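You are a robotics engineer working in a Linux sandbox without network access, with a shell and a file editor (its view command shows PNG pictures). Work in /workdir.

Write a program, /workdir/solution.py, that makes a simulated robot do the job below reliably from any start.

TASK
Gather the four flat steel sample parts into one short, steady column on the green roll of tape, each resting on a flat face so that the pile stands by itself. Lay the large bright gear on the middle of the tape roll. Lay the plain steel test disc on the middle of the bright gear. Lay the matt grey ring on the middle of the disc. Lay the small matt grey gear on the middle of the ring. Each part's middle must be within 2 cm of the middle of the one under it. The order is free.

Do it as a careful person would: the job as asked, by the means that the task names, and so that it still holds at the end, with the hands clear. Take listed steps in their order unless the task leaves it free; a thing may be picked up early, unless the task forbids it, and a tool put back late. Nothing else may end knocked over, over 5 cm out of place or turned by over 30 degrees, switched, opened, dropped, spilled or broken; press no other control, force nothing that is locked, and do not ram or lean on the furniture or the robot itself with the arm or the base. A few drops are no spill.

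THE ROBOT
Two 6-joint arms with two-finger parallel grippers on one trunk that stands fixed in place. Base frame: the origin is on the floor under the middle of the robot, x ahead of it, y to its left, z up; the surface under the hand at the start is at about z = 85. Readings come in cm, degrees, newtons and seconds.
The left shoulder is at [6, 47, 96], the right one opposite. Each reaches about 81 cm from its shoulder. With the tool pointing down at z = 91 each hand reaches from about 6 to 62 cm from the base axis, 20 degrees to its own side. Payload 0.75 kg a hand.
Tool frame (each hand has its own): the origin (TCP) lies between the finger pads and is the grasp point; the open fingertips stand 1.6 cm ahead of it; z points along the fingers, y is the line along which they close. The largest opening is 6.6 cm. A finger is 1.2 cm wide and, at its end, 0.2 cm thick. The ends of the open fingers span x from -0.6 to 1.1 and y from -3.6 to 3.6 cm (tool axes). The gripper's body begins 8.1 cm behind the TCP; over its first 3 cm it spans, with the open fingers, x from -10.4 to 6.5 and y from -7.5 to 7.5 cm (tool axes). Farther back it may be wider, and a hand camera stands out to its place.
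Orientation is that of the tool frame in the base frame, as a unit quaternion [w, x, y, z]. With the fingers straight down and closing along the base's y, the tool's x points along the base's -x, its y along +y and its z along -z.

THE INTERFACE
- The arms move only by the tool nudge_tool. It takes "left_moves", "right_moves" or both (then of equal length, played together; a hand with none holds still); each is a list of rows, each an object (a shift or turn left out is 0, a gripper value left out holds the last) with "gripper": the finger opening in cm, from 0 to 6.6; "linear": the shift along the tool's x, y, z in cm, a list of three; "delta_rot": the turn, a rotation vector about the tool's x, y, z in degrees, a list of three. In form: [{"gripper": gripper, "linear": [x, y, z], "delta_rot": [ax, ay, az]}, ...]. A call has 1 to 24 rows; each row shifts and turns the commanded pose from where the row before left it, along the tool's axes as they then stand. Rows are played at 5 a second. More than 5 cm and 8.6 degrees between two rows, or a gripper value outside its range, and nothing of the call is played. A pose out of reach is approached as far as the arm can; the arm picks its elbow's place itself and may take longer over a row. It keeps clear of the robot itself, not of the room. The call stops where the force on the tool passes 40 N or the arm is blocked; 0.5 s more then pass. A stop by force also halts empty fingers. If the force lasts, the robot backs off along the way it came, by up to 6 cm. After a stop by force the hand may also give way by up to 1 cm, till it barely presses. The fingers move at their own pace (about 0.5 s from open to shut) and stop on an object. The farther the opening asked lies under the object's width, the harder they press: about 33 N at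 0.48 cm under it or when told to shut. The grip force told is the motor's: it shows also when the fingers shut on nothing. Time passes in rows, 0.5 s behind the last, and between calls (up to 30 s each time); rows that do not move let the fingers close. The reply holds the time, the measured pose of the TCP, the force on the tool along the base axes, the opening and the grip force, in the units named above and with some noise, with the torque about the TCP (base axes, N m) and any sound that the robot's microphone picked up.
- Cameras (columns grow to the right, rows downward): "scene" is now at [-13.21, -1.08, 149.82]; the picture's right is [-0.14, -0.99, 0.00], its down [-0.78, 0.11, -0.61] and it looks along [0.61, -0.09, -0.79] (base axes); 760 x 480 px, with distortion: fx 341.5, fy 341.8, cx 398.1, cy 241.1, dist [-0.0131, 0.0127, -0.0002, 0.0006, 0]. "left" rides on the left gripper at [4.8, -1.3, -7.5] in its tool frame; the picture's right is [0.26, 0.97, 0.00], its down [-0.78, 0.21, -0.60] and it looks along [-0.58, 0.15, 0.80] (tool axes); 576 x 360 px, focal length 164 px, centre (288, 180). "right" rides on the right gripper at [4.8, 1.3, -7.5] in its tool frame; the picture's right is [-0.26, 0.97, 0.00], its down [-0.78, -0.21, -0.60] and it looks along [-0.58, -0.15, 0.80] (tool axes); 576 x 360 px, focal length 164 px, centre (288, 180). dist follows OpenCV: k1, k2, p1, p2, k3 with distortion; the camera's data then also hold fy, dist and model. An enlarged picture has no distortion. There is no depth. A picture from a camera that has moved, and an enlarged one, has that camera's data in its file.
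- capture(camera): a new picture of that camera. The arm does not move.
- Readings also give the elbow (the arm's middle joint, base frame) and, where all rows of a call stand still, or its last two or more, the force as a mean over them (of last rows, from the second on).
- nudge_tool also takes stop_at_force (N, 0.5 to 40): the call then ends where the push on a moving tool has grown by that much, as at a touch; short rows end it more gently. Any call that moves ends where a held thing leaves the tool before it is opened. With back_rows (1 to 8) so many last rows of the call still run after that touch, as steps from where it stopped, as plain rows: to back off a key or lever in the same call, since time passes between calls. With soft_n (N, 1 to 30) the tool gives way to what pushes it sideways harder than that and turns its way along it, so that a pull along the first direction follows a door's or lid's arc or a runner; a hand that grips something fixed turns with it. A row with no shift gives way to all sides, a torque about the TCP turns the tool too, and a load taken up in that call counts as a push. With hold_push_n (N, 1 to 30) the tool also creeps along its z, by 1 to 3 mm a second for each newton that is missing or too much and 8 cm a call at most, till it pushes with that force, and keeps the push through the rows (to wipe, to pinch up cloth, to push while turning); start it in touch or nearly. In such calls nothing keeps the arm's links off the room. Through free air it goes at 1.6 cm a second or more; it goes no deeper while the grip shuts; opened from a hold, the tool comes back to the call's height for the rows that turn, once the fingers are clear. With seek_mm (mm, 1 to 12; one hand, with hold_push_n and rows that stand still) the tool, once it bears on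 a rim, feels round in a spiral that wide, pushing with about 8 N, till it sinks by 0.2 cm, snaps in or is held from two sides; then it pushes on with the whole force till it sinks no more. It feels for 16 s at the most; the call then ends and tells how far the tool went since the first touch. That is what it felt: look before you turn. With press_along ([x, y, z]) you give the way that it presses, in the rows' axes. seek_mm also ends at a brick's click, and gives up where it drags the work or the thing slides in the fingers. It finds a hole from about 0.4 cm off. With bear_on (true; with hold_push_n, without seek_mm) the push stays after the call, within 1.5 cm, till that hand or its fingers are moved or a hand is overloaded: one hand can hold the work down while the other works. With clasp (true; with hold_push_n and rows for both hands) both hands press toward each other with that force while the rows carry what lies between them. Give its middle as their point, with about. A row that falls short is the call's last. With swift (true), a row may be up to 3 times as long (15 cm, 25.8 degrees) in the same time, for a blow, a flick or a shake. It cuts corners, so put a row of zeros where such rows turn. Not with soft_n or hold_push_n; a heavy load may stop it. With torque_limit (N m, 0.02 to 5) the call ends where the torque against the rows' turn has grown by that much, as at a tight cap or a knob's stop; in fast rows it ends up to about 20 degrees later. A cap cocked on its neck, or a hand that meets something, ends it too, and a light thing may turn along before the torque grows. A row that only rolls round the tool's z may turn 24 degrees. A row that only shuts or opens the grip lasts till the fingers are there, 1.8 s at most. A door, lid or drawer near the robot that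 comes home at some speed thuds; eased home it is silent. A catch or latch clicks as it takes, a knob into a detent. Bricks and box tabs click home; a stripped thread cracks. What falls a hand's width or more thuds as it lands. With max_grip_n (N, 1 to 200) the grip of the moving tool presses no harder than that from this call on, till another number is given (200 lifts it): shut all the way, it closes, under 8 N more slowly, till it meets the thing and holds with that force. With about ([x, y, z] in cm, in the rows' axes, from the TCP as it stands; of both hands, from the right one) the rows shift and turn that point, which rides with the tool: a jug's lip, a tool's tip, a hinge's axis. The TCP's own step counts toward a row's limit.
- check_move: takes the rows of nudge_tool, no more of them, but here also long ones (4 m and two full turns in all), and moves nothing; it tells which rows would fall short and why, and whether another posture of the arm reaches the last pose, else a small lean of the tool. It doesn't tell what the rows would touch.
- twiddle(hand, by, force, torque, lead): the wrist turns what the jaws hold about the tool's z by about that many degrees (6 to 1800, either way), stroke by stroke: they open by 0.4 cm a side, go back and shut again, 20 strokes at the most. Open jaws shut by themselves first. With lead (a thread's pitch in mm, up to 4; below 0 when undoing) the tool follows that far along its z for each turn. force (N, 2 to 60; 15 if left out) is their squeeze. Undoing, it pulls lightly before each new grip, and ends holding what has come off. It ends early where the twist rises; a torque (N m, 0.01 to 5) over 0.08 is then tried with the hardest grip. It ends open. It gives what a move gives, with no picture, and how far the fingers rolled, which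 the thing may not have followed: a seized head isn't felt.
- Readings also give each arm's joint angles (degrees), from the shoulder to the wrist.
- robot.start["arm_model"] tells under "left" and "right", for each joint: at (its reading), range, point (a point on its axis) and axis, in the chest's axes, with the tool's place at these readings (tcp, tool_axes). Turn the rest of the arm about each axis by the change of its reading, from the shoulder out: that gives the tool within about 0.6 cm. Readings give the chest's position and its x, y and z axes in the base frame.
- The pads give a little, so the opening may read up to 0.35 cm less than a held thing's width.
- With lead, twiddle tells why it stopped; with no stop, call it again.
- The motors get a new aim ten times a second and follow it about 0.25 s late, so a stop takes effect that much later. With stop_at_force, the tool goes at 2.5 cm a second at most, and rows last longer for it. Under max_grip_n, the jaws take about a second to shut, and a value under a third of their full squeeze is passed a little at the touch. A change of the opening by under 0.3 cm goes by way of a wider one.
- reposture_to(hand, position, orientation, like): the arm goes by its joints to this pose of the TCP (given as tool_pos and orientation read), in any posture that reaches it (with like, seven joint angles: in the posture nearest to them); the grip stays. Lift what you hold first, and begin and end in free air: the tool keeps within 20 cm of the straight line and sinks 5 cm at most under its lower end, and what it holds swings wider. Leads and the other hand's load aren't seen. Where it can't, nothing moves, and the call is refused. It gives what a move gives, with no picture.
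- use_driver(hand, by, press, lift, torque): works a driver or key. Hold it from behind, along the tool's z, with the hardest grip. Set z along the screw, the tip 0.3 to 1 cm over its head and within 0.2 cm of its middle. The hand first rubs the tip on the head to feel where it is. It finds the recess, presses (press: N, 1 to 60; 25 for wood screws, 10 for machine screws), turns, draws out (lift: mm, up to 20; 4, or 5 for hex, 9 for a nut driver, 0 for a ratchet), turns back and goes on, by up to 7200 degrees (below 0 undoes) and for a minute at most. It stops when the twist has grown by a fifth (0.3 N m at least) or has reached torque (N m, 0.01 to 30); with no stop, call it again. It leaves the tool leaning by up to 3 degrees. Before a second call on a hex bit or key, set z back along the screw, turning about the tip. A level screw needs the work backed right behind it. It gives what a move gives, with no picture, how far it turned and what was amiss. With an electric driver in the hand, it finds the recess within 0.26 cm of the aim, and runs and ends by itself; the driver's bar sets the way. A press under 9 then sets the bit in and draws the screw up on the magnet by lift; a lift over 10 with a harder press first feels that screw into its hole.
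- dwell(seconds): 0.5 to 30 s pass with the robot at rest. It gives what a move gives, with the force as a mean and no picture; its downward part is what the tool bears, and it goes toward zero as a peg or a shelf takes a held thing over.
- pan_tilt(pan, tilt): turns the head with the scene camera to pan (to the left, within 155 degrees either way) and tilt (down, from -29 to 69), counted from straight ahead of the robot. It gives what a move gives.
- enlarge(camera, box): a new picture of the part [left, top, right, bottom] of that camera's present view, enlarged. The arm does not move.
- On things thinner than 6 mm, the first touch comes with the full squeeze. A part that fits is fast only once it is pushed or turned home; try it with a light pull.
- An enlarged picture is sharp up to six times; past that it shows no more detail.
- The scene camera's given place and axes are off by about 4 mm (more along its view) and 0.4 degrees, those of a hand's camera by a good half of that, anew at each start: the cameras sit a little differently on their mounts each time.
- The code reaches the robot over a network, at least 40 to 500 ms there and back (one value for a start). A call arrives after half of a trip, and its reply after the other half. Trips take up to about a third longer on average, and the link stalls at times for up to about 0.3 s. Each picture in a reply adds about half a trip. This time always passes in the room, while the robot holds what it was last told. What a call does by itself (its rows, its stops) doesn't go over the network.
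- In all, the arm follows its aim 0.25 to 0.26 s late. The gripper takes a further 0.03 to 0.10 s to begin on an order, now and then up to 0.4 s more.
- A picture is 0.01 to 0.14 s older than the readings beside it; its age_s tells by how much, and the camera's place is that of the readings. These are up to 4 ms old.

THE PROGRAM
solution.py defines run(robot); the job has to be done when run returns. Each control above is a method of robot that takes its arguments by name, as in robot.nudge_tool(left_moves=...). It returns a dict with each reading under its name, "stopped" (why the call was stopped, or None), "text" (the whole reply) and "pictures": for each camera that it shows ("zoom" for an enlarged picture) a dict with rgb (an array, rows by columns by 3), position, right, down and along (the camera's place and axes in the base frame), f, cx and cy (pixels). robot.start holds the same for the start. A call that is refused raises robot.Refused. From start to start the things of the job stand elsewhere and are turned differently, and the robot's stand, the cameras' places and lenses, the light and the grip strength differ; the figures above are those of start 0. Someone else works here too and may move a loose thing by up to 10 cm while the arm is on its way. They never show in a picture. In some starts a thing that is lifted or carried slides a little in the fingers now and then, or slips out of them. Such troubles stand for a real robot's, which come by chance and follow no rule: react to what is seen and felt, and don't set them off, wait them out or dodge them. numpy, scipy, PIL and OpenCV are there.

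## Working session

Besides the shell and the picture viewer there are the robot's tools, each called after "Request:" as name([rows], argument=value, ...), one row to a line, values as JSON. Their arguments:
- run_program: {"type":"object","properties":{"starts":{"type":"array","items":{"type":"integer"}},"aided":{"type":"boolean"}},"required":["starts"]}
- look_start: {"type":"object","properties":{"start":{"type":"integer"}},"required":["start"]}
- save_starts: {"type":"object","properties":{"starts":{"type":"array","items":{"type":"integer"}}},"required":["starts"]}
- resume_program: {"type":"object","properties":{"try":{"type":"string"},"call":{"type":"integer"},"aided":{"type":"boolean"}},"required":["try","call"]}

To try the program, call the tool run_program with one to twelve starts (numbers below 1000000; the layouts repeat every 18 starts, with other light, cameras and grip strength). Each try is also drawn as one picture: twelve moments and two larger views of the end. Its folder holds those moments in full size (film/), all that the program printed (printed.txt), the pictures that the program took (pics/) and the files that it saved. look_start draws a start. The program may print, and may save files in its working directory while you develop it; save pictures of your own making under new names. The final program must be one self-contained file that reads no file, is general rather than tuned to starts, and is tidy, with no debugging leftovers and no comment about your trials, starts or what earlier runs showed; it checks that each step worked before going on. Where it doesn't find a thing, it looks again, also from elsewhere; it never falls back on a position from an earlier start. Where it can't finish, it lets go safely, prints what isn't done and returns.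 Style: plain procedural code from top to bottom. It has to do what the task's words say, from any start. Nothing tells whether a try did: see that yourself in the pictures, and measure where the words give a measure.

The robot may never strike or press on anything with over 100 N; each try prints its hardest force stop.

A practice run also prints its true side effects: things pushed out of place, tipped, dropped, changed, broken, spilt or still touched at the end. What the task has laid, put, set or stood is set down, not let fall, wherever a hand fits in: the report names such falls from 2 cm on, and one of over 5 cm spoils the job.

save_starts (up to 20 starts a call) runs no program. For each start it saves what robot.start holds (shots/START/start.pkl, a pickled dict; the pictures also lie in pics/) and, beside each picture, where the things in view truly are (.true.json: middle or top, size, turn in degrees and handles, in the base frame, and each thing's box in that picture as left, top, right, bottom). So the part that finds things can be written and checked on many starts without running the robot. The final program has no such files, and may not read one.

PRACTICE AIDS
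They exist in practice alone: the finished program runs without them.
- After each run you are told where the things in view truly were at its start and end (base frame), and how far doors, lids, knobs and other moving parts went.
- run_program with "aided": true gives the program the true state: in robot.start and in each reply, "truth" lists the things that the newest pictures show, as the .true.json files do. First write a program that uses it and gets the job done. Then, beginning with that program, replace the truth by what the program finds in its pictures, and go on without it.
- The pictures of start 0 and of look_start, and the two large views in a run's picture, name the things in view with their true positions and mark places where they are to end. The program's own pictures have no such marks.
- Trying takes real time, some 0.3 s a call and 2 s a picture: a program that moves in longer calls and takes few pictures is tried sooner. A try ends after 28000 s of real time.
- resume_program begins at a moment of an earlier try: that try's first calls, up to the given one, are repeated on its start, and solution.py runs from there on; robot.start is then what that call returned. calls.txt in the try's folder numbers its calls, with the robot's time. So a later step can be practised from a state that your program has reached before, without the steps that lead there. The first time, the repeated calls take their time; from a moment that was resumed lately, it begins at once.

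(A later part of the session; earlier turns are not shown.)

Request:
run_program(starts=[42,43,44,45,46,47,48,49,50,51,52,53])

```text
start 42: the program ran to its end; ended at 232 s after 149 calls; force stops 0; side effects: none; picture: runs/015_start42/film.png
truly, at the start (base frame, cm): bright gear middle [40.6, -31.4, 85.5], turned -102.0 degrees; insulating tape middle [45.0, -6.0, 85.9], turned -90.0 degrees; test disc middle [35.2, -21.6, 85.2], turned -68.0 degrees; matt ring middle [46.1, 1.8, 85.6], turned 63.0 degrees; matt gear middle [34.6, -1.8, 85.5], turned 148.0 degrees; test disc tray middle [58.5, -41.0, 85.9], turned -90.0 degrees; finished parts tray middle [56.3, 11.0, 86.1], turned -90.0 degrees; nut middle [55.0, -16.0, 85.4], turned -90.0 degrees; reject tray middle [58.0, -65.0, 86.5], turned -90.0 degrees; stop button middle [78.3, -41.5, 92.5], slid to -0.0 (shut 0.0, open 0.4); start button middle [78.3, -34.5, 92.5], slid to -0.0 (shut 0.0, open 0.4); zero count button middle [78.3, -48.5, 92.5], slid to -0.0 (shut 0.0, open 0.4); cell lamp switch middle [78.2, -55.5, 92.7], turned to 90.0 degrees (shut 0.0, open 90.0); raw parts tray middle [56.5, 40.0, 86.1], turned -90.0 degrees; time dial middle [84.1, -41.5, 96.1], turned to 45.0 degrees (shut 0.0, open 135.0); main switch middle [84.1, -34.5, 96.1], turned to 90.0 degrees (shut 0.0, open 90.0)
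truly, at the end (base frame, cm): bright gear middle [45.3, -6.0, 87.4], turned -74.0 degrees; insulating tape middle [45.0, -6.0, 85.9], turned -90.0 degrees; test disc middle [45.3, -6.0, 88.1], turned -62.0 degrees; matt ring middle [45.2, -6.1, 89.0], turned 62.0 degrees; matt gear middle [45.1, -5.8, 90.1], turned 152.0 degrees; raw parts tray middle [56.5, 40.0, 86.1], turned -90.0 degrees; test disc tray middle [58.5, -41.0, 85.9], turned -90.0 degrees; nail brush middle [55.0, 62.0, 86.7], turned -10.0 degrees; reject tray middle [58.0, -65.0, 86.5], turned -90.0 degrees; nut middle [55.0, -16.0, 85.4], turned -90.0 degrees; pressure knob middle [55.5, 80.0, 99.3], turned to 240.0 degrees (shut 0.0, open 320.0); stop button middle [78.3, -41.5, 92.5], slid to -0.0 (shut 0.0, open 0.4); zero count button middle [78.3, -48.5, 92.5], slid to -0.0 (shut 0.0, open 0.4); finished parts tray middle [56.3, 11.0, 86.1], turned -90.0 degrees; start button middle [78.3, -34.5, 92.5], slid to -0.0 (shut 0.0, open 0.4); cell lamp switch middle [78.2, -55.5, 92.7], turned to 90.0 degrees (shut 0.0, open 90.0)
truly, parts that move: stop button slides from 0 (shut) to 4 (open) mm: -0 at the start, -0 to -0 on the way, -0 at the end; start button slides from 0 (shut) to 4 (open) mm: -0 at the start, -0 to -0 on the way, -0 at the end; zero count button slides from 0 (shut) to 4 (open) mm: -0 at the start, -0 to -0 on the way, -0 at the end; cell lamp switch turns from 0 (shut) to 90 (open) degrees: 90 at the start, 90 to 90 on the way, 90 at the end; time dial turns from 0 (shut) to 135 (open) degrees: 45 at the start, 45 to 45 on the way, 45 at the end; main switch turns from 0 (shut) to 90 (open) degrees: 90 at the start, 90 to 90 on the way, 90 at the end; pressure knob turns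 from 0 (shut) to 320 (open) degrees: 240 at the start, 240 to 240 on the way, 240 at the end
The column stands on the tape.

start 43: the program ran to its end; ended at 189 s after 119 calls; force stops 0; side effects: none; picture: runs/015_start43/film.png
truly, at the start (base frame, cm): bright gear middle [36.0, -22.8, 85.5], turned -168.0 degrees; insulating tape middle [50.0, -1.0, 85.9], turned -90.0 degrees; test disc middle [49.0, -13.3, 85.2], turned -61.0 degrees; matt ring middle [49.6, 23.5, 85.6], turned -90.0 degrees; matt gear middle [38.7, 6.9, 85.5], turned -176.0 degrees; finished parts tray middle [61.3, 16.0, 86.1], turned -90.0 degrees; nut middle [60.0, -11.0, 85.4], turned -90.0 degrees; test disc tray middle [63.5, -36.0, 85.9], turned -90.0 degrees
truly, at the end (base frame, cm): bright gear middle [50.1, -0.9, 87.4], turned -154.0 degrees; insulating tape middle [50.0, -1.0, 85.9], turned -90.0 degrees; test disc middle [50.1, -0.8, 88.1], turned -53.0 degrees; matt ring middle [49.7, -0.6, 89.0], turned -113.0 degrees; matt gear middle [49.8, -0.8, 90.1], turned 171.0 degrees; raw parts tray middle [61.5, 45.0, 86.1], turned -90.0 degrees; test disc tray middle [63.5, -36.0, 85.9], turned -90.0 degrees; reject tray middle [63.0, -60.0, 86.5], turned -90.0 degrees; nail brush middle [60.0, 67.0, 86.7], turned -10.0 degrees; finished parts tray middle [61.3, 16.0, 86.1], turned -90.0 degrees; rubber stamp middle [63.0, -75.0, 88.9], turned -82.0 degrees; nut middle [60.0, -11.0, 85.4], turned -90.0 degrees; zero count button middle [83.3, -43.5, 92.5], slid to -0.0 (shut 0.0, open 0.4); cell lamp switch middle [83.2, -50.5, 92.7], turned to 90.0 degrees (shut 0.0, open 90.0); top tool cabinet drawer middle [46.3, -68.0, 63.8], slid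 to 0.0 (shut 0.0, open 37.5); stop button middle [83.3, -36.5, 92.5], slid to -0.0 (shut 0.0, open 0.4)
truly, parts that move: zero count button slides from 0 (shut) to 4 (open) mm: -0 at the start, -0 to -0 on the way, -0 at the end; cell lamp switch turns from 0 (shut) to 90 (open) degrees: 90 at the start, 90 to 90 on the way, 90 at the end; top tool cabinet drawer slides from 0 (shut) to 375 (open) mm: 0 at the start, 0 to 0 on the way, 0 at the end; stop button slides from 0 (shut) to 4 (open) mm: -0 at the start, -0 to -0 on the way, -0 at the end; start button slides from 0 (shut) to 4 (open) mm: -0 at the start, -0 to -0 on the way, -0 at the end; main switch turns from 0 (shut) to 90 (open) degrees: 90 at the start, 90 to 90 on the way, 90 at the end
The column stands on the tape.

start 44: the program ran to its end; ended at 190 s after 135 calls; force stops 0; side effects: none; picture: runs/015_start44/film.png
truly, at the start (base frame, cm): bright gear middle [36.8, -30.2, 85.5], turned 179.0 degrees; insulating tape middle [45.0, -1.0, 85.9], turned -90.0 degrees; test disc middle [34.7, -2.7, 85.2], turned 3.0 degrees; matt ring middle [28.9, 6.0, 85.6], turned -93.0 degrees; matt gear middle [31.5, 16.1, 85.5], turned -179.0 degrees; finished parts tray middle [56.3, 16.0, 86.1], turned -90.0 degrees; nut middle [55.0, -11.0, 85.4], turned -90.0 degrees; test disc tray middle [58.5, -36.0, 85.9], turned -90.0 degrees; raw parts tray middle [56.5, 45.0, 86.1], turned -90.0 degrees
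truly, at the end (base frame, cm): bright gear middle [45.0, -1.0, 87.4], turned -154.0 degrees; insulating tape middle [45.0, -1.0, 85.9], turned -90.0 degrees; test disc middle [45.1, -1.0, 88.1], turned -4.0 degrees; matt ring middle [44.8, -1.0, 89.0], turned -109.0 degrees; matt gear middle [44.8, -1.1, 90.1], turned -180.0 degrees; raw parts tray middle [56.5, 45.0, 86.1], turned -90.0 degrees; test disc tray middle [58.5, -36.0, 85.9], turned -90.0 degrees; reject tray middle [58.0, -60.0, 86.5], turned -90.0 degrees; nail brush middle [55.0, 67.0, 86.7], turned -10.0 degrees; finished parts tray middle [56.3, 16.0, 86.1], turned -90.0 degrees; rubber stamp middle [58.0, -75.0, 88.9], turned -82.0 degrees; nut middle [55.0, -11.0, 85.4], turned -90.0 degrees; zero count button middle [78.3, -43.5, 92.5], slid to -0.0 (shut 0.0, open 0.4); cell lamp switch middle [78.2, -50.5, 92.7], turned to 90.0 degrees (shut 0.0, open 90.0); stop button middle [78.3, -36.5, 92.5], slid to -0.0 (shut 0.0, open 0.4); start button middle [78.3, -29.5, 92.5], slid to -0.0 (shut 0.0, open 0.4)
truly, parts that move: pressure knob turns from 0 (shut) to 320 (open) degrees: 240 at the start, 240 to 240 on the way, 240 at the end; zero count button slides from 0 (shut) to 4 (open) mm: -0 at the start, -0 to -0 on the way, -0 at the end; cell lamp switch turns from 0 (shut) to 90 (open) degrees: 90 at the start, 90 to 90 on the way, 90 at the end; stop button slides from 0 (shut) to 4 (open) mm: -0 at the start, -0 to -0 on the way, -0 at the end; start button slides from 0 (shut) to 4 (open) mm: -0 at the start, -0 to -0 on the way, -0 at the end; reset button slides from 0 (shut) to 4 (open) mm: -0 at the start, -0 to -0 on the way, -0 at the end; top tool cabinet drawer slides from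 0 (shut) to 375 (open) mm: 0 at the start, 0 to 0 on the way, 0 at the end; amplitude dial turns from 0 (shut) to 90 (open) degrees: 90 at the start, 90 to 90 on the way, 90 at the end
The column stands on the tape.

start 45: the program ran to its end; ended at 202 s after 143 calls; force stops 0; side effects: none; picture: runs/015_start45/film.png
truly, at the start (base frame, cm): bright gear middle [43.7, -26.9, 85.5], turned -10.0 degrees; insulating tape middle [50.0, -1.0, 85.9], turned -90.0 degrees; test disc middle [33.1, 0.3, 85.2], turned 89.0 degrees; matt ring middle [37.9, 14.9, 85.6], turned -180.0 degrees; matt gear middle [40.2, 4.1, 85.5], turned 138.0 degrees; finished parts tray middle [61.3, 16.0, 86.1], turned -90.0 degrees; nut middle [60.0, -11.0, 85.4], turned -90.0 degrees
truly, at the end (base frame, cm): bright gear middle [50.1, -0.9, 87.4], turned 13.0 degrees; insulating tape middle [50.1, -1.0, 85.9], turned -90.0 degrees; test disc middle [49.9, -1.0, 88.1], turned 75.0 degrees; matt ring middle [49.9, -1.0, 89.0], turned 178.0 degrees; matt gear middle [50.0, -1.1, 90.1], turned 108.0 degrees; raw parts tray middle [61.5, 45.0, 86.1], turned -90.0 degrees; test disc tray middle [63.5, -36.0, 85.9], turned -90.0 degrees; reject tray middle [63.0, -60.0, 86.5], turned -90.0 degrees; nail brush middle [60.0, 67.0, 86.7], turned -10.0 degrees; finished parts tray middle [61.3, 16.0, 86.1], turned -90.0 degrees; rubber stamp middle [63.0, -75.0, 88.9], turned -82.0 degrees; nut middle [60.0, -11.0, 85.4], turned -90.0 degrees; zero count button middle [83.4, -43.5, 92.5], slid to -0.0 (shut 0.0, open 0.4); cell lamp switch middle [83.2, -50.5, 92.7], turned to 90.0 degrees (shut 0.0, open 90.0); top tool cabinet drawer middle [46.3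, -68.0, 63.8], slid to 0.0 (shut 0.0, open 37.5); stop button middle [83.4, -36.5, 92.5], slid to -0.0 (shut 0.0, open 0.4)
truly, parts that move: zero count button slides from 0 (shut) to 4 (open) mm: -0 at the start, -0 to -0 on the way, -0 at the end; top tool cabinet drawer slides from 0 (shut) to 375 (open) mm: 0 at the start, 0 to 0 on the way, 0 at the end; cell lamp switch turns from 0 (shut) to 90 (open) degrees: 90 at the start, 90 to 90 on the way, 90 at the end; stop button slides from 0 (shut) to 4 (open) mm: -0 at the start, -0 to -0 on the way, -0 at the end; start button slides from 0 (shut) to 4 (open) mm: -0 at the start, -0 to -0 on the way, -0 at the end; main switch turns from 0 (shut) to 90 (open) degrees: 90 at the start, 90 to 90 on the way, 90 at the end
The column stands on the tape.

start 46: the program ran to its end; ended at 170 s after 121 calls; force stops 0; side effects: none; picture: runs/015_start46/film.png
truly, at the start (base frame, cm): bright gear middle [42.5, -8.8, 85.5], turned -140.0 degrees; insulating tape middle [45.0, -1.0, 85.9], turned -90.0 degrees; test disc middle [30.4, -12.9, 85.2], turned 107.0 degrees; matt ring middle [33.7, 26.5, 85.6], turned 109.0 degrees; matt gear middle [42.3, 9.2, 85.5], turned -42.0 degrees; nut middle [55.0, -11.0, 85.4], turned -90.0 degrees; finished parts tray middle [56.3, 16.0, 86.1], turned -90.0 degrees; test disc tray middle [58.5, -36.0, 85.9], turned -90.0 degrees
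truly, at the end (base frame, cm): bright gear middle [45.0, -1.0, 87.4], turned -137.0 degrees; insulating tape middle [45.0, -1.0, 85.9], turned -90.0 degrees; test disc middle [45.0, -0.9, 88.1], turned 102.0 degrees; matt ring middle [44.8, -0.7, 89.0], turned 105.0 degrees; matt gear middle [44.8, -1.0, 90.1], turned -46.0 degrees; raw parts tray middle [56.5, 45.0, 86.1], turned -90.0 degrees; test disc tray middle [58.5, -36.0, 85.9], turned -90.0 degrees; reject tray middle [58.0, -60.0, 86.5], turned -90.0 degrees; nail brush middle [55.0, 67.0, 86.7], turned -10.0 degrees; finished parts tray middle [56.3, 16.0, 86.1], turned -90.0 degrees; rubber stamp middle [58.0, -75.0, 88.9], turned -82.0 degrees; zero count button middle [78.4, -43.5, 92.5], slid to -0.0 (shut 0.0, open 0.4); nut middle [55.0, -11.0, 85.4], turned -90.0 degrees; cell lamp switch middle [78.2, -50.5, 92.7], turned to 90.0 degrees (shut 0.0, open 90.0); stop button middle [78.4, -36.5, 92.5], slid to -0.0 (shut 0.0, open 0.4); reset button middle [78.4, -57.5, 92.5], slid to -0.0 (shut 0.0, open 0.4)
truly, parts that move: pressure knob turns from 0 (shut) to 320 (open) degrees: 240 at the start, 240 to 240 on the way, 240 at the end; zero count button slides from 0 (shut) to 4 (open) mm: -0 at the start, -0 to -0 on the way, -0 at the end; stop button slides from 0 (shut) to 4 (open) mm: -0 at the start, -0 to -0 on the way, -0 at the end; reset button slides from 0 (shut) to 4 (open) mm: -0 at the start, -0 to -0 on the way, -0 at the end; start button slides from 0 (shut) to 4 (open) mm: -0 at the start, -0 to -0 on the way, -0 at the end; cell lamp switch turns from 0 (shut) to 90 (open) degrees: 90 at the start, 90 to 90 on the way, 90 at the end; top tool cabinet drawer slides from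 0 (shut) to 375 (open) mm: 0 at the start, 0 to 0 on the way, 0 at the end
The column stands on the tape.

start 47: the program ran to its end; ended at 186 s after 135 calls; force stops 0; side effects: none; picture: runs/015_start47/film.png
truly, at the start (base frame, cm): bright gear middle [49.1, -8.8, 85.5], turned 121.0 degrees; insulating tape middle [45.0, -1.0, 85.9], turned -90.0 degrees; test disc middle [28.6, 0.9, 85.2], turned 123.0 degrees; matt ring middle [35.1, 4.7, 85.6], turned 2.0 degrees; matt gear middle [44.1, 7.4, 85.5], turned 84.0 degrees; nut middle [55.0, -11.0, 85.4], turned -90.0 degrees; finished parts tray middle [56.3, 16.0, 86.1], turned -90.0 degrees; test disc tray middle [58.5, -36.0, 85.9], turned -90.0 degrees
truly, at the end (base frame, cm): bright gear middle [45.2, -0.9, 87.4], turned 118.0 degrees; insulating tape middle [45.0, -1.0, 85.9], turned -90.0 degrees; test disc middle [45.1, -0.7, 88.1], turned 107.0 degrees; matt ring middle [45.0, -0.8, 89.0], turned -15.0 degrees; matt gear middle [45.1, -0.8, 90.1], turned 60.0 degrees; raw parts tray middle [56.5, 45.0, 86.1], turned -90.0 degrees; test disc tray middle [58.5, -36.0, 85.9], turned -90.0 degrees; reject tray middle [58.0, -60.0, 86.5], turned -90.0 degrees; nail brush middle [55.0, 67.0, 86.7], turned -10.0 degrees; finished parts tray middle [56.3, 16.0, 86.1], turned -90.0 degrees; rubber stamp middle [58.0, -75.0, 88.9], turned -82.0 degrees; zero count button middle [78.4, -43.5, 92.5], slid to -0.0 (shut 0.0, open 0.4); cell lamp switch middle [78.2, -50.5, 92.7], turned to 90.0 degrees (shut 0.0, open 90.0); nut middle [55.0, -11.0, 85.4], turned -90.0 degrees; stop button middle [78.4, -36.5, 92.5], slid to -0.0 (shut 0.0, open 0.4); reset button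 middle [78.4, -57.5, 92.5], slid to -0.0 (shut 0.0, open 0.4)
truly, parts that move: zero count button slides from 0 (shut) to 4 (open) mm: -0 at the start, -0 to -0 on the way, -0 at the end; cell lamp switch turns from 0 (shut) to 90 (open) degrees: 90 at the start, 90 to 90 on the way, 90 at the end; stop button slides from 0 (shut) to 4 (open) mm: -0 at the start, -0 to -0 on the way, -0 at the end; reset button slides from 0 (shut) to 4 (open) mm: -0 at the start, -0 to -0 on the way, -0 at the end; start button slides from 0 (shut) to 4 (open) mm: -0 at the start, -0 to -0 on the way, -0 at the end; main switch turns from 0 (shut) to 90 (open) degrees: 90 at the start, 90 to 90 on the way, 90 at the end; pressure knob turns from 0 (shut) to 320 (open) degrees: 240 at the start, 240 to 240 on the way, 240 at the end; time dial turns from 0 (shut) to 135 (open) degrees: 45 at the start, 45 to 45 on the way, 45 at the end
The column stands on the tape.

start 48: the program ran to its end; ended at 174 s after 121 calls; force stops 0; side effects: none; picture: runs/015_start48/film.png
truly, at the start (base frame, cm): bright gear middle [27.8, -5.2, 85.5], turned -57.0 degrees; insulating tape middle [45.0, -1.0, 85.9], turned -90.0 degrees; test disc middle [27.0, -16.8, 85.2], turned -147.0 degrees; matt ring middle [28.6, 23.5, 85.6], turned 45.0 degrees; matt gear middle [33.5, 5.1, 85.5], turned 13.0 degrees; nut middle [55.0, -11.0, 85.4], turned -90.0 degrees; finished parts tray middle [56.3, 16.0, 86.1], turned -90.0 degrees
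truly, at the end (base frame, cm): bright gear middle [45.2, -1.0, 87.4], turned -70.0 degrees; insulating tape middle [45.0, -1.0, 85.9], turned -90.0 degrees; test disc middle [45.2, -1.0, 88.1], turned -153.0 degrees; matt ring middle [45.0, -1.1, 89.0], turned 40.0 degrees; matt gear middle [45.1, -1.0, 90.1], turned 0.0 degrees; raw parts tray middle [56.5, 45.0, 86.1], turned -90.0 degrees; test disc tray middle [58.5, -36.0, 85.9], turned -90.0 degrees; reject tray middle [58.0, -60.0, 86.5], turned -90.0 degrees; nail brush middle [55.0, 67.0, 86.7], turned -10.0 degrees; finished parts tray middle [56.3, 16.0, 86.1], turned -90.0 degrees; rubber stamp middle [58.0, -75.0, 88.9], turned -82.0 degrees; zero count button middle [78.4, -43.5, 92.5], slid to -0.0 (shut 0.0, open 0.4); cell lamp switch middle [78.2, -50.5, 92.7], turned to 90.0 degrees (shut 0.0, open 90.0); nut middle [55.0, -11.0, 85.4], turned -90.0 degrees; stop button middle [78.4, -36.5, 92.5], slid to -0.0 (shut 0.0, open 0.4); reset button middle [78.4, -57.5, 92.5], slid to -0.0 (shut 0.0, open 0.4)
truly, parts that move: pressure knob turns from 0 (shut) to 320 (open) degrees: 240 at the start, 240 to 240 on the way, 240 at the end; zero count button slides from 0 (shut) to 4 (open) mm: -0 at the start, -0 to -0 on the way, -0 at the end; stop button slides from 0 (shut) to 4 (open) mm: -0 at the start, -0 to -0 on the way, -0 at the end; start button slides from 0 (shut) to 4 (open) mm: -0 at the start, -0 to -0 on the way, -0 at the end; top tool cabinet drawer slides from 0 (shut) to 375 (open) mm: 0 at the start, 0 to 0 on the way, 0 at the end; cell lamp switch turns from 0 (shut) to 90 (open) degrees: 90 at the start, 90 to 90 on the way, 90 at the end; reset button slides from 0 (shut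) to 4 (open) mm: -0 at the start, -0 to -0 on the way, -0 at the end
The column stands on the tape.

start 49: the program ran to its end; ended at 180 s after 113 calls; force stops 0; side effects: none; picture: runs/015_start49/film.png
truly, at the start (base frame, cm): bright gear middle [31.8, -17.1, 85.5], turned 149.0 degrees; insulating tape middle [45.0, -6.0, 85.9], turned -90.0 degrees; test disc middle [46.1, -20.0, 85.2], turned 23.0 degrees; matt ring middle [34.4, 10.3, 85.6], turned 66.0 degrees; matt gear middle [32.9, -1.1, 85.5], turned -85.0 degrees; finished parts tray middle [56.3, 11.0, 86.1], turned -90.0 degrees; nut middle [55.0, -16.0, 85.4], turned -90.0 degrees; test disc tray middle [58.5, -41.0, 85.9], turned -90.0 degrees; raw parts tray middle [56.5, 40.0, 86.1], turned -90.0 degrees
truly, at the end (base frame, cm): bright gear middle [45.0, -5.9, 87.4], turned 147.0 degrees; insulating tape middle [45.0, -6.0, 85.9], turned -90.0 degrees; test disc middle [45.1, -5.7, 88.1], turned 35.0 degrees; matt ring middle [45.0, -5.8, 89.0], turned 49.0 degrees; matt gear middle [45.1, -5.9, 90.1], turned -98.0 degrees; raw parts tray middle [56.5, 40.0, 86.1], turned -90.0 degrees; test disc tray middle [58.5, -41.0, 85.9], turned -90.0 degrees; nail brush middle [55.0, 62.0, 86.7], turned -10.0 degrees; reject tray middle [58.0, -65.0, 86.5], turned -90.0 degrees; nut middle [55.0, -16.0, 85.4], turned -90.0 degrees; stop button middle [78.3, -41.5, 92.5], slid to -0.0 (shut 0.0, open 0.4); zero count button middle [78.3, -48.5, 92.5], slid to -0.0 (shut 0.0, open 0.4); finished parts tray middle [56.3, 11.0, 86.1], turned -90.0 degrees; start button middle [78.3, -34.5, 92.5], slid to -0.0 (shut 0.0, open 0.4); cell lamp switch middle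 [78.2, -55.5, 92.7], turned to 90.0 degrees (shut 0.0, open 90.0); rubber stamp middle [58.0, -80.0, 88.9], turned -82.0 degrees
truly, parts that move: pressure knob turns from 0 (shut) to 320 (open) degrees: 240 at the start, 240 to 240 on the way, 240 at the end; stop button slides from 0 (shut) to 4 (open) mm: -0 at the start, -0 to -0 on the way, -0 at the end; zero count button slides from 0 (shut) to 4 (open) mm: -0 at the start, -0 to -0 on the way, -0 at the end; start button slides from 0 (shut) to 4 (open) mm: -0 at the start, -0 to -0 on the way, -0 at the end; cell lamp switch turns from 0 (shut) to 90 (open) degrees: 90 at the start, 90 to 90 on the way, 90 at the end; main switch turns from 0 (shut) to 90 (open) degrees: 90 at the start, 90 to 90 on the way, 90 at the end; time dial turns from 0 (shut) to 135 (open) degrees: 45 at the start, 45 to 45 on the way, 45 at the end
The column stands on the tape.

start 50: the program ran to its end; ended at 273 s after 195 calls; force stops 0; side effects: none; picture: runs/015_start50/film.png
truly, at the start (base frame, cm): bright gear middle [42.7, -10.2, 85.5], turned 38.0 degrees; insulating tape middle [45.0, -1.0, 85.9], turned -90.0 degrees; test disc middle [27.5, -15.8, 85.2], turned 163.0 degrees; matt ring middle [44.3, 16.9, 85.6], turned 162.0 degrees; matt gear middle [42.0, 6.6, 85.5], turned 58.0 degrees; nut middle [55.0, -11.0, 85.4], turned -90.0 degrees; finished parts tray middle [56.3, 16.0, 86.1], turned -90.0 degrees; test disc tray middle [58.5, -36.0, 85.9], turned -90.0 degrees
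truly, at the end (base frame, cm): bright gear middle [45.1, -0.9, 87.4], turned 29.0 degrees; insulating tape middle [45.0, -1.0, 85.9], turned -90.0 degrees; test disc middle [45.3, -1.2, 88.1], turned 152.0 degrees; matt ring middle [45.1, -1.0, 89.0], turned 108.0 degrees; matt gear middle [45.1, -1.0, 90.1], turned 65.0 degrees; raw parts tray middle [56.5, 45.0, 86.1], turned -90.0 degrees; test disc tray middle [58.5, -36.0, 85.9], turned -90.0 degrees; reject tray middle [58.0, -60.0, 86.5], turned -90.0 degrees; nail brush middle [55.0, 67.0, 86.7], turned -10.0 degrees; finished parts tray middle [56.3, 16.0, 86.1], turned -90.0 degrees; rubber stamp middle [58.0, -75.0, 88.9], turned -82.0 degrees; zero count button middle [78.4, -43.5, 92.5], slid to -0.0 (shut 0.0, open 0.4); cell lamp switch middle [78.2, -50.5, 92.7], turned to 90.0 degrees (shut 0.0, open 90.0); nut middle [55.0, -11.0, 85.4], turned -90.0 degrees; stop button middle [78.4, -36.5, 92.5], slid to -0.0 (shut 0.0, open 0.4); reset button middle [78.4, -57.5, 92.5], slid to -0.0 (shut 0.0, open 0.4)
truly, parts that move: zero count button slides from 0 (shut) to 4 (open) mm: -0 at the start, -0 to -0 on the way, -0 at the end; cell lamp switch turns from 0 (shut) to 90 (open) degrees: 90 at the start, 90 to 90 on the way, 90 at the end; stop button slides from 0 (shut) to 4 (open) mm: -0 at the start, -0 to -0 on the way, -0 at the end; reset button slides from 0 (shut) to 4 (open) mm: -0 at the start, -0 to -0 on the way, -0 at the end; start button slides from 0 (shut) to 4 (open) mm: -0 at the start, -0 to -0 on the way, -0 at the end; pressure knob turns from 0 (shut) to 320 (open) degrees: 240 at the start, 240 to 240 on the way, 240 at the end; top tool cabinet drawer slides from 0 (shut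) to 375 (open) mm: 0 at the start, 0 to 0 on the way, 0 at the end
The column stands on the tape.

start 51: the program ran to its end; ended at 168 s after 116 calls; force stops 0; side effects: none; picture: runs/015_start51/film.png
truly, at the start (base frame, cm): bright gear middle [41.4, -28.9, 85.5], turned 132.0 degrees; insulating tape middle [45.0, -6.0, 85.9], turned -90.0 degrees; test disc middle [32.7, -14.7, 85.2], turned -3.0 degrees; matt ring middle [30.6, 8.6, 85.6], turned -50.0 degrees; matt gear middle [29.6, -3.2, 85.5], turned 88.0 degrees; finished parts tray middle [56.3, 11.0, 86.1], turned -90.0 degrees; nut middle [55.0, -16.0, 85.4], turned -90.0 degrees; test disc tray middle [58.5, -41.0, 85.9], turned -90.0 degrees; raw parts tray middle [56.5, 40.0, 86.1], turned -90.0 degrees
truly, at the end (base frame, cm): bright gear middle [45.0, -6.1, 87.4], turned 159.0 degrees; insulating tape middle [45.0, -6.0, 85.9], turned -90.0 degrees; test disc middle [44.9, -5.9, 88.1], turned -6.0 degrees; matt ring middle [45.0, -6.0, 89.0], turned -64.0 degrees; matt gear middle [45.1, -6.0, 90.1], turned 73.0 degrees; raw parts tray middle [56.5, 40.0, 86.1], turned -90.0 degrees; test disc tray middle [58.5, -41.0, 85.9], turned -90.0 degrees; nail brush middle [55.0, 62.0, 86.7], turned -10.0 degrees; reject tray middle [58.0, -65.0, 86.5], turned -90.0 degrees; nut middle [55.0, -16.0, 85.4], turned -90.0 degrees; stop button middle [78.4, -41.5, 92.5], slid to -0.0 (shut 0.0, open 0.4); zero count button middle [78.4, -48.5, 92.5], slid to -0.0 (shut 0.0, open 0.4); finished parts tray middle [56.3, 11.0, 86.1], turned -90.0 degrees; start button middle [78.4, -34.5, 92.5], slid to -0.0 (shut 0.0, open 0.4); cell lamp switch middle [78.2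, -55.5, 92.7], turned to 90.0 degrees (shut 0.0, open 90.0); rubber stamp middle [58.0, -80.0, 88.9], turned -82.0 degrees
truly, parts that move: stop button slides from 0 (shut) to 4 (open) mm: -0 at the start, -0 to -0 on the way, -0 at the end; zero count button slides from 0 (shut) to 4 (open) mm: -0 at the start, -0 to -0 on the way, -0 at the end; start button slides from 0 (shut) to 4 (open) mm: -0 at the start, -0 to -0 on the way, -0 at the end; cell lamp switch turns from 0 (shut) to 90 (open) degrees: 90 at the start, 90 to 90 on the way, 90 at the end; main switch turns from 0 (shut) to 90 (open) degrees: 90 at the start, 90 to 90 on the way, 90 at the end
The column stands on the tape.

start 52: the program ran to its end; ended at 208 s after 136 calls; force stops 0; side effects: none; picture: runs/015_start52/film.png
truly, at the start (base frame, cm): bright gear middle [52.7, -8.0, 85.5], turned 94.0 degrees; insulating tape middle [50.0, -1.0, 85.9], turned -90.0 degrees; test disc middle [49.3, -16.0, 85.2], turned -102.0 degrees; matt ring middle [49.1, 12.3, 85.6], turned -71.0 degrees; matt gear middle [36.5, 6.4, 85.5], turned -112.0 degrees; nut middle [60.0, -11.0, 85.4], turned -90.0 degrees; finished parts tray middle [61.3, 16.0, 86.1], turned -90.0 degrees; test disc tray middle [63.5, -36.0, 85.9], turned -90.0 degrees
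truly, at the end (base frame, cm): bright gear middle [50.0, -0.9, 87.4], turned 71.0 degrees; insulating tape middle [50.0, -1.0, 85.9], turned -90.0 degrees; test disc middle [50.0, -1.1, 88.1], turned -78.0 degrees; matt ring middle [49.9, -1.0, 89.0], turned -80.0 degrees; matt gear middle [50.0, -0.9, 90.1], turned -125.0 degrees; raw parts tray middle [61.5, 45.0, 86.1], turned -90.0 degrees; test disc tray middle [63.5, -36.0, 85.9], turned -90.0 degrees; reject tray middle [63.0, -60.0, 86.5], turned -90.0 degrees; nail brush middle [60.0, 67.0, 86.7], turned -10.0 degrees; finished parts tray middle [61.3, 16.0, 86.1], turned -90.0 degrees; rubber stamp middle [63.0, -75.0, 88.9], turned -82.0 degrees; nut middle [60.0, -11.0, 85.4], turned -90.0 degrees; zero count button middle [83.3, -43.5, 92.5], slid to -0.0 (shut 0.0, open 0.4); top tool cabinet drawer middle [46.3, -68.0, 63.8], slid to 0.0 (shut 0.0, open 37.5); cell lamp switch middle [83.2, -50.5, 92.7], turned to 90.0 degrees (shut 0.0, open 90.0); stop button middle [83.3, -36.5, 92.5], slid to -0.0 (shut 0.0, open 0.4)
truly, parts that move: zero count button slides from 0 (shut) to 4 (open) mm: -0 at the start, -0 to -0 on the way, -0 at the end; top tool cabinet drawer slides from 0 (shut) to 375 (open) mm: 0 at the start, 0 to 0 on the way, 0 at the end; cell lamp switch turns from 0 (shut) to 90 (open) degrees: 90 at the start, 90 to 90 on the way, 90 at the end; stop button slides from 0 (shut) to 4 (open) mm: -0 at the start, -0 to -0 on the way, -0 at the end; start button slides from 0 (shut) to 4 (open) mm: -0 at the start, -0 to -0 on the way, -0 at the end; main switch turns from 0 (shut) to 90 (open) degrees: 90 at the start, 90 to 90 on the way, 90 at the end; time dial turns from 0 (shut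) to 135 (open) degrees: 45 at the start, 45 to 45 on the way, 45 at the end; amplitude dial turns from 0 (shut) to 90 (open) degrees: 90 at the start, 90 to 90 on the way, 90 at the end
The column stands on the tape.

start 53: the program ran to its end; ended at 166 s after 118 calls; force stops 0; side effects: none; picture: runs/015_start53/film.png
truly, at the start (base frame, cm): bright gear middle [50.5, -29.2, 85.5], turned 47.0 degrees; insulating tape middle [50.0, -6.0, 85.9], turned -90.0 degrees; test disc middle [34.0, -14.6, 85.2], turned 70.0 degrees; matt ring middle [45.2, 17.5, 85.6], turned 153.0 degrees; matt gear middle [32.3, 7.7, 85.5], turned 25.0 degrees; nut middle [60.0, -16.0, 85.4], turned -90.0 degrees; finished parts tray middle [61.3, 11.0, 86.1], turned -90.0 degrees
truly, at the end (base frame, cm): bright gear middle [50.2, -5.9, 87.4], turned 68.0 degrees; insulating tape middle [50.0, -6.0, 85.9], turned -90.0 degrees; test disc middle [50.2, -5.8, 88.1], turned 65.0 degrees; matt ring middle [49.7, -5.9, 89.0], turned 140.0 degrees; matt gear middle [49.9, -6.0, 90.1], turned 5.0 degrees; raw parts tray middle [61.5, 40.0, 86.1], turned -90.0 degrees; test disc tray middle [63.5, -41.0, 85.9], turned -90.0 degrees; nail brush middle [60.0, 62.0, 86.7], turned -10.0 degrees; reject tray middle [63.0, -65.0, 86.5], turned -90.0 degrees; nut middle [60.0, -16.0, 85.4], turned -90.0 degrees; pressure knob middle [60.5, 80.0, 99.3], turned to 240.0 degrees (shut 0.0, open 320.0); finished parts tray middle [61.3, 11.0, 86.1], turned -90.0 degrees; stop button middle [83.3, -41.5, 92.5], slid to -0.0 (shut 0.0, open 0.4); zero count button middle [83.3, -48.5, 92.5], slid to -0.0 (shut 0.0, open 0.4); rubber stamp middle [63.0,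 -80.0, 88.9], turned -82.0 degrees; start button middle [83.3, -34.5, 92.5], slid to -0.0 (shut 0.0, open 0.4)
truly, parts that move: stop button slides from 0 (shut) to 4 (open) mm: -0 at the start, -0 to -0 on the way, -0 at the end; zero count button slides from 0 (shut) to 4 (open) mm: -0 at the start, -0 to -0 on the way, -0 at the end; pressure knob turns from 0 (shut) to 320 (open) degrees: 240 at the start, 240 to 240 on the way, 240 at the end; start button slides from 0 (shut) to 4 (open) mm: -0 at the start, -0 to -0 on the way, -0 at the end; main switch turns from 0 (shut) to 90 (open) degrees: 90 at the start, 90 to 90 on the way, 90 at the end; time dial turns from 0 (shut) to 135 (open) degrees: 45 at the start, 45 to 45 on the way, 45 at the end
The column stands on the tape.
```

```bash
cd /workdir/runs; for d in 015_start*; do echo -n "$d surveys: "; grep -c pan_tilt $d/calls.txt; done; ls 015_start50; head -30 015_start50/calls.txt | cut -c1-260; ls 015_start50/pics | head -20
```

```text
015_start42 surveys: 6
015_start43 surveys: 5
015_start44 surveys: 6
015_start45 surveys: 6
015_start46 surveys: 5
015_start47 surveys: 6
015_start48 surveys: 5
015_start49 surveys: 5
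015_start50 surveys: 8
015_start51 surveys: 5
015_start52 surveys: 6
015_start53 surveys: 5
calls.txt
film
film.png
pics
printed.txt
solution.py
1 4.0 s nudge_tool
2 4.1 s enlarge
3 8.1 s nudge_tool
4 8.2 s enlarge
5 9.5 s pan_tilt
6 9.6 s capture
7 9.7 s enlarge
8 11.1 s enlarge
9 12.4 s enlarge
10 13.3 s enlarge
11 13.5 s enlarge
12 18.3 s nudge_tool
13 18.4 s enlarge
14 21.5 s nudge_tool
15 21.5 s enlarge
16 23.8 s nudge_tool
17 23.9 s enlarge
18 26.0 s nudge_tool
19 26.1 s enlarge
20 27.6 s nudge_tool
21 30.0 s nudge_tool
22 31.6 s nudge_tool
23 36.1 s nudge_tool
24 37.2 s pan_tilt
25 37.2 s capture
26 37.5 s enlarge
27 38.9 s enlarge
28 40.3 s enlarge
29 41.3 s enlarge
30 41.5 s enlarge
000_left.json
000_left.png
000_right.json
000_right.png
000_scene.json
000_scene.png
002_zoom.json
002_zoom.png
005_zoom.json
005_zoom.png
007_scene.json
007_scene.png
008_zoom.json
008_zoom.png
009_zoom.json
009_zoom.png
010_zoom.json
010_zoom.png
011_zoom.json
011_zoom.png
```

View /workdir/runs/015_start50/film.png

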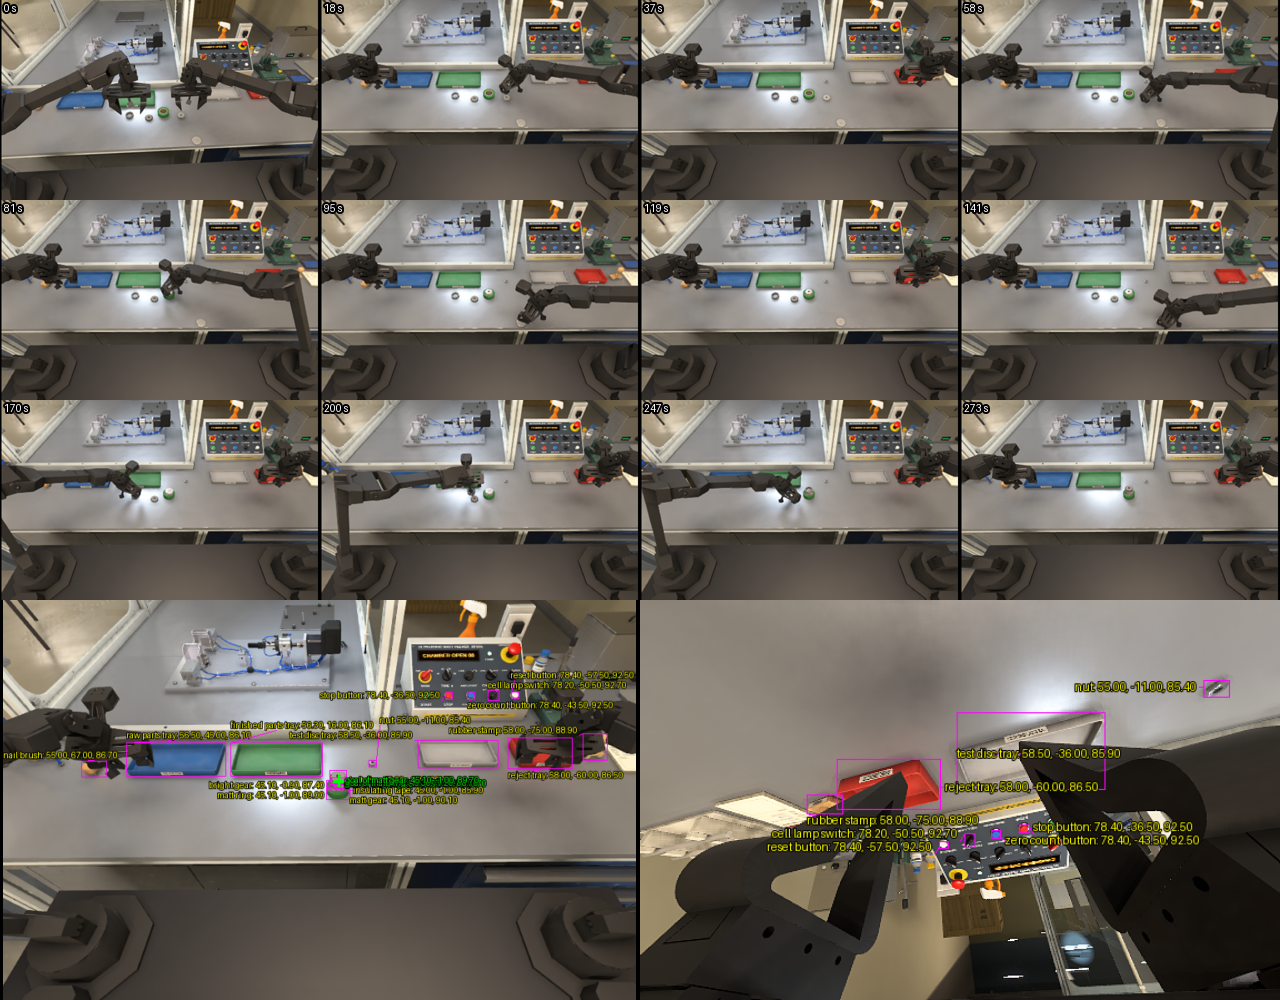

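```bash
cat > /workdir/dev/cyc.py <<'EOF'
import sys,glob
for d in sorted(glob.glob('/workdir/runs/%s_start*'%sys.argv[1])):
    calls=[l.split() for l in open(d+'/calls.txt')]
    s=''.join({'nudge_tool':'n','enlarge':'e','pan_tilt':'|','capture':'c','dwell':'D'}.get(c[3],'?') for c in calls)
    print(d.split('/')[-1], ' '.join(x.replace('ceeee','').lstrip('e') or '.' for x in s.split('|')[1:]))
EOF
python3 /workdir/dev/cyc.py 015
```

```text
015_start42 nenenenennenenenenn nenenenenenennnenenenn nenenenenenennnenenenn nenenenenenennnnn nenenenenenennnenenenenn .
015_start43 nenenenennenenenenn nenenenenenennnenenenenn nenenenenennenenenenn nenenenennenenenn .
015_start44 nenenn nenenenenennnenenenenn nenenenenenennnenenenenn nenenenennenenenn nenenenenennenenenenn .
015_start45 nenenenennenenenenn nenenenennenenenenn nenenenenenennnenenenn nenenenenenennnn nenenenenenennnenenenn .
015_start46 nenenenennenenenenn nenenenenennenenenenn nenenenennnenenenenn nenenenenenennenenenenn .
015_start47 nenenenennenenenenn nenenn nenenenenenennnenenenenn nenenenenenennnenenenenn nenenenennenenenn .
015_start48 nenenenennenenenenn nenenenenenennnenenenn nenenenenenennnnenenenn nenenenenennenenenn .
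015_start49 nenenenennenenenn nenenenenenennnenenenn nenenenennenenenn nenenenennenenenenn .
015_start50 nenenenennnn nenenenenenennnenenenenenenn nenenenenenennnnn nenenenenenennnenenenn nenenenenennnn nenenenenenennnenenenenn nenenenennenenenenn .
015_start51 nenenenennenenenenn nenenenennenenenenn nenenenenenennenenenn nenenenennenenenenn .
015_start52 nenenenennenenenenn nenenn nenenenenenennnenenenenn nenenenenenennenenenn nenenenenenennenenenn .
015_start53 nenenenennenenenn nenenenenenennenenenenn nenenenenennenenenenn nenenenennenenenenn .
```

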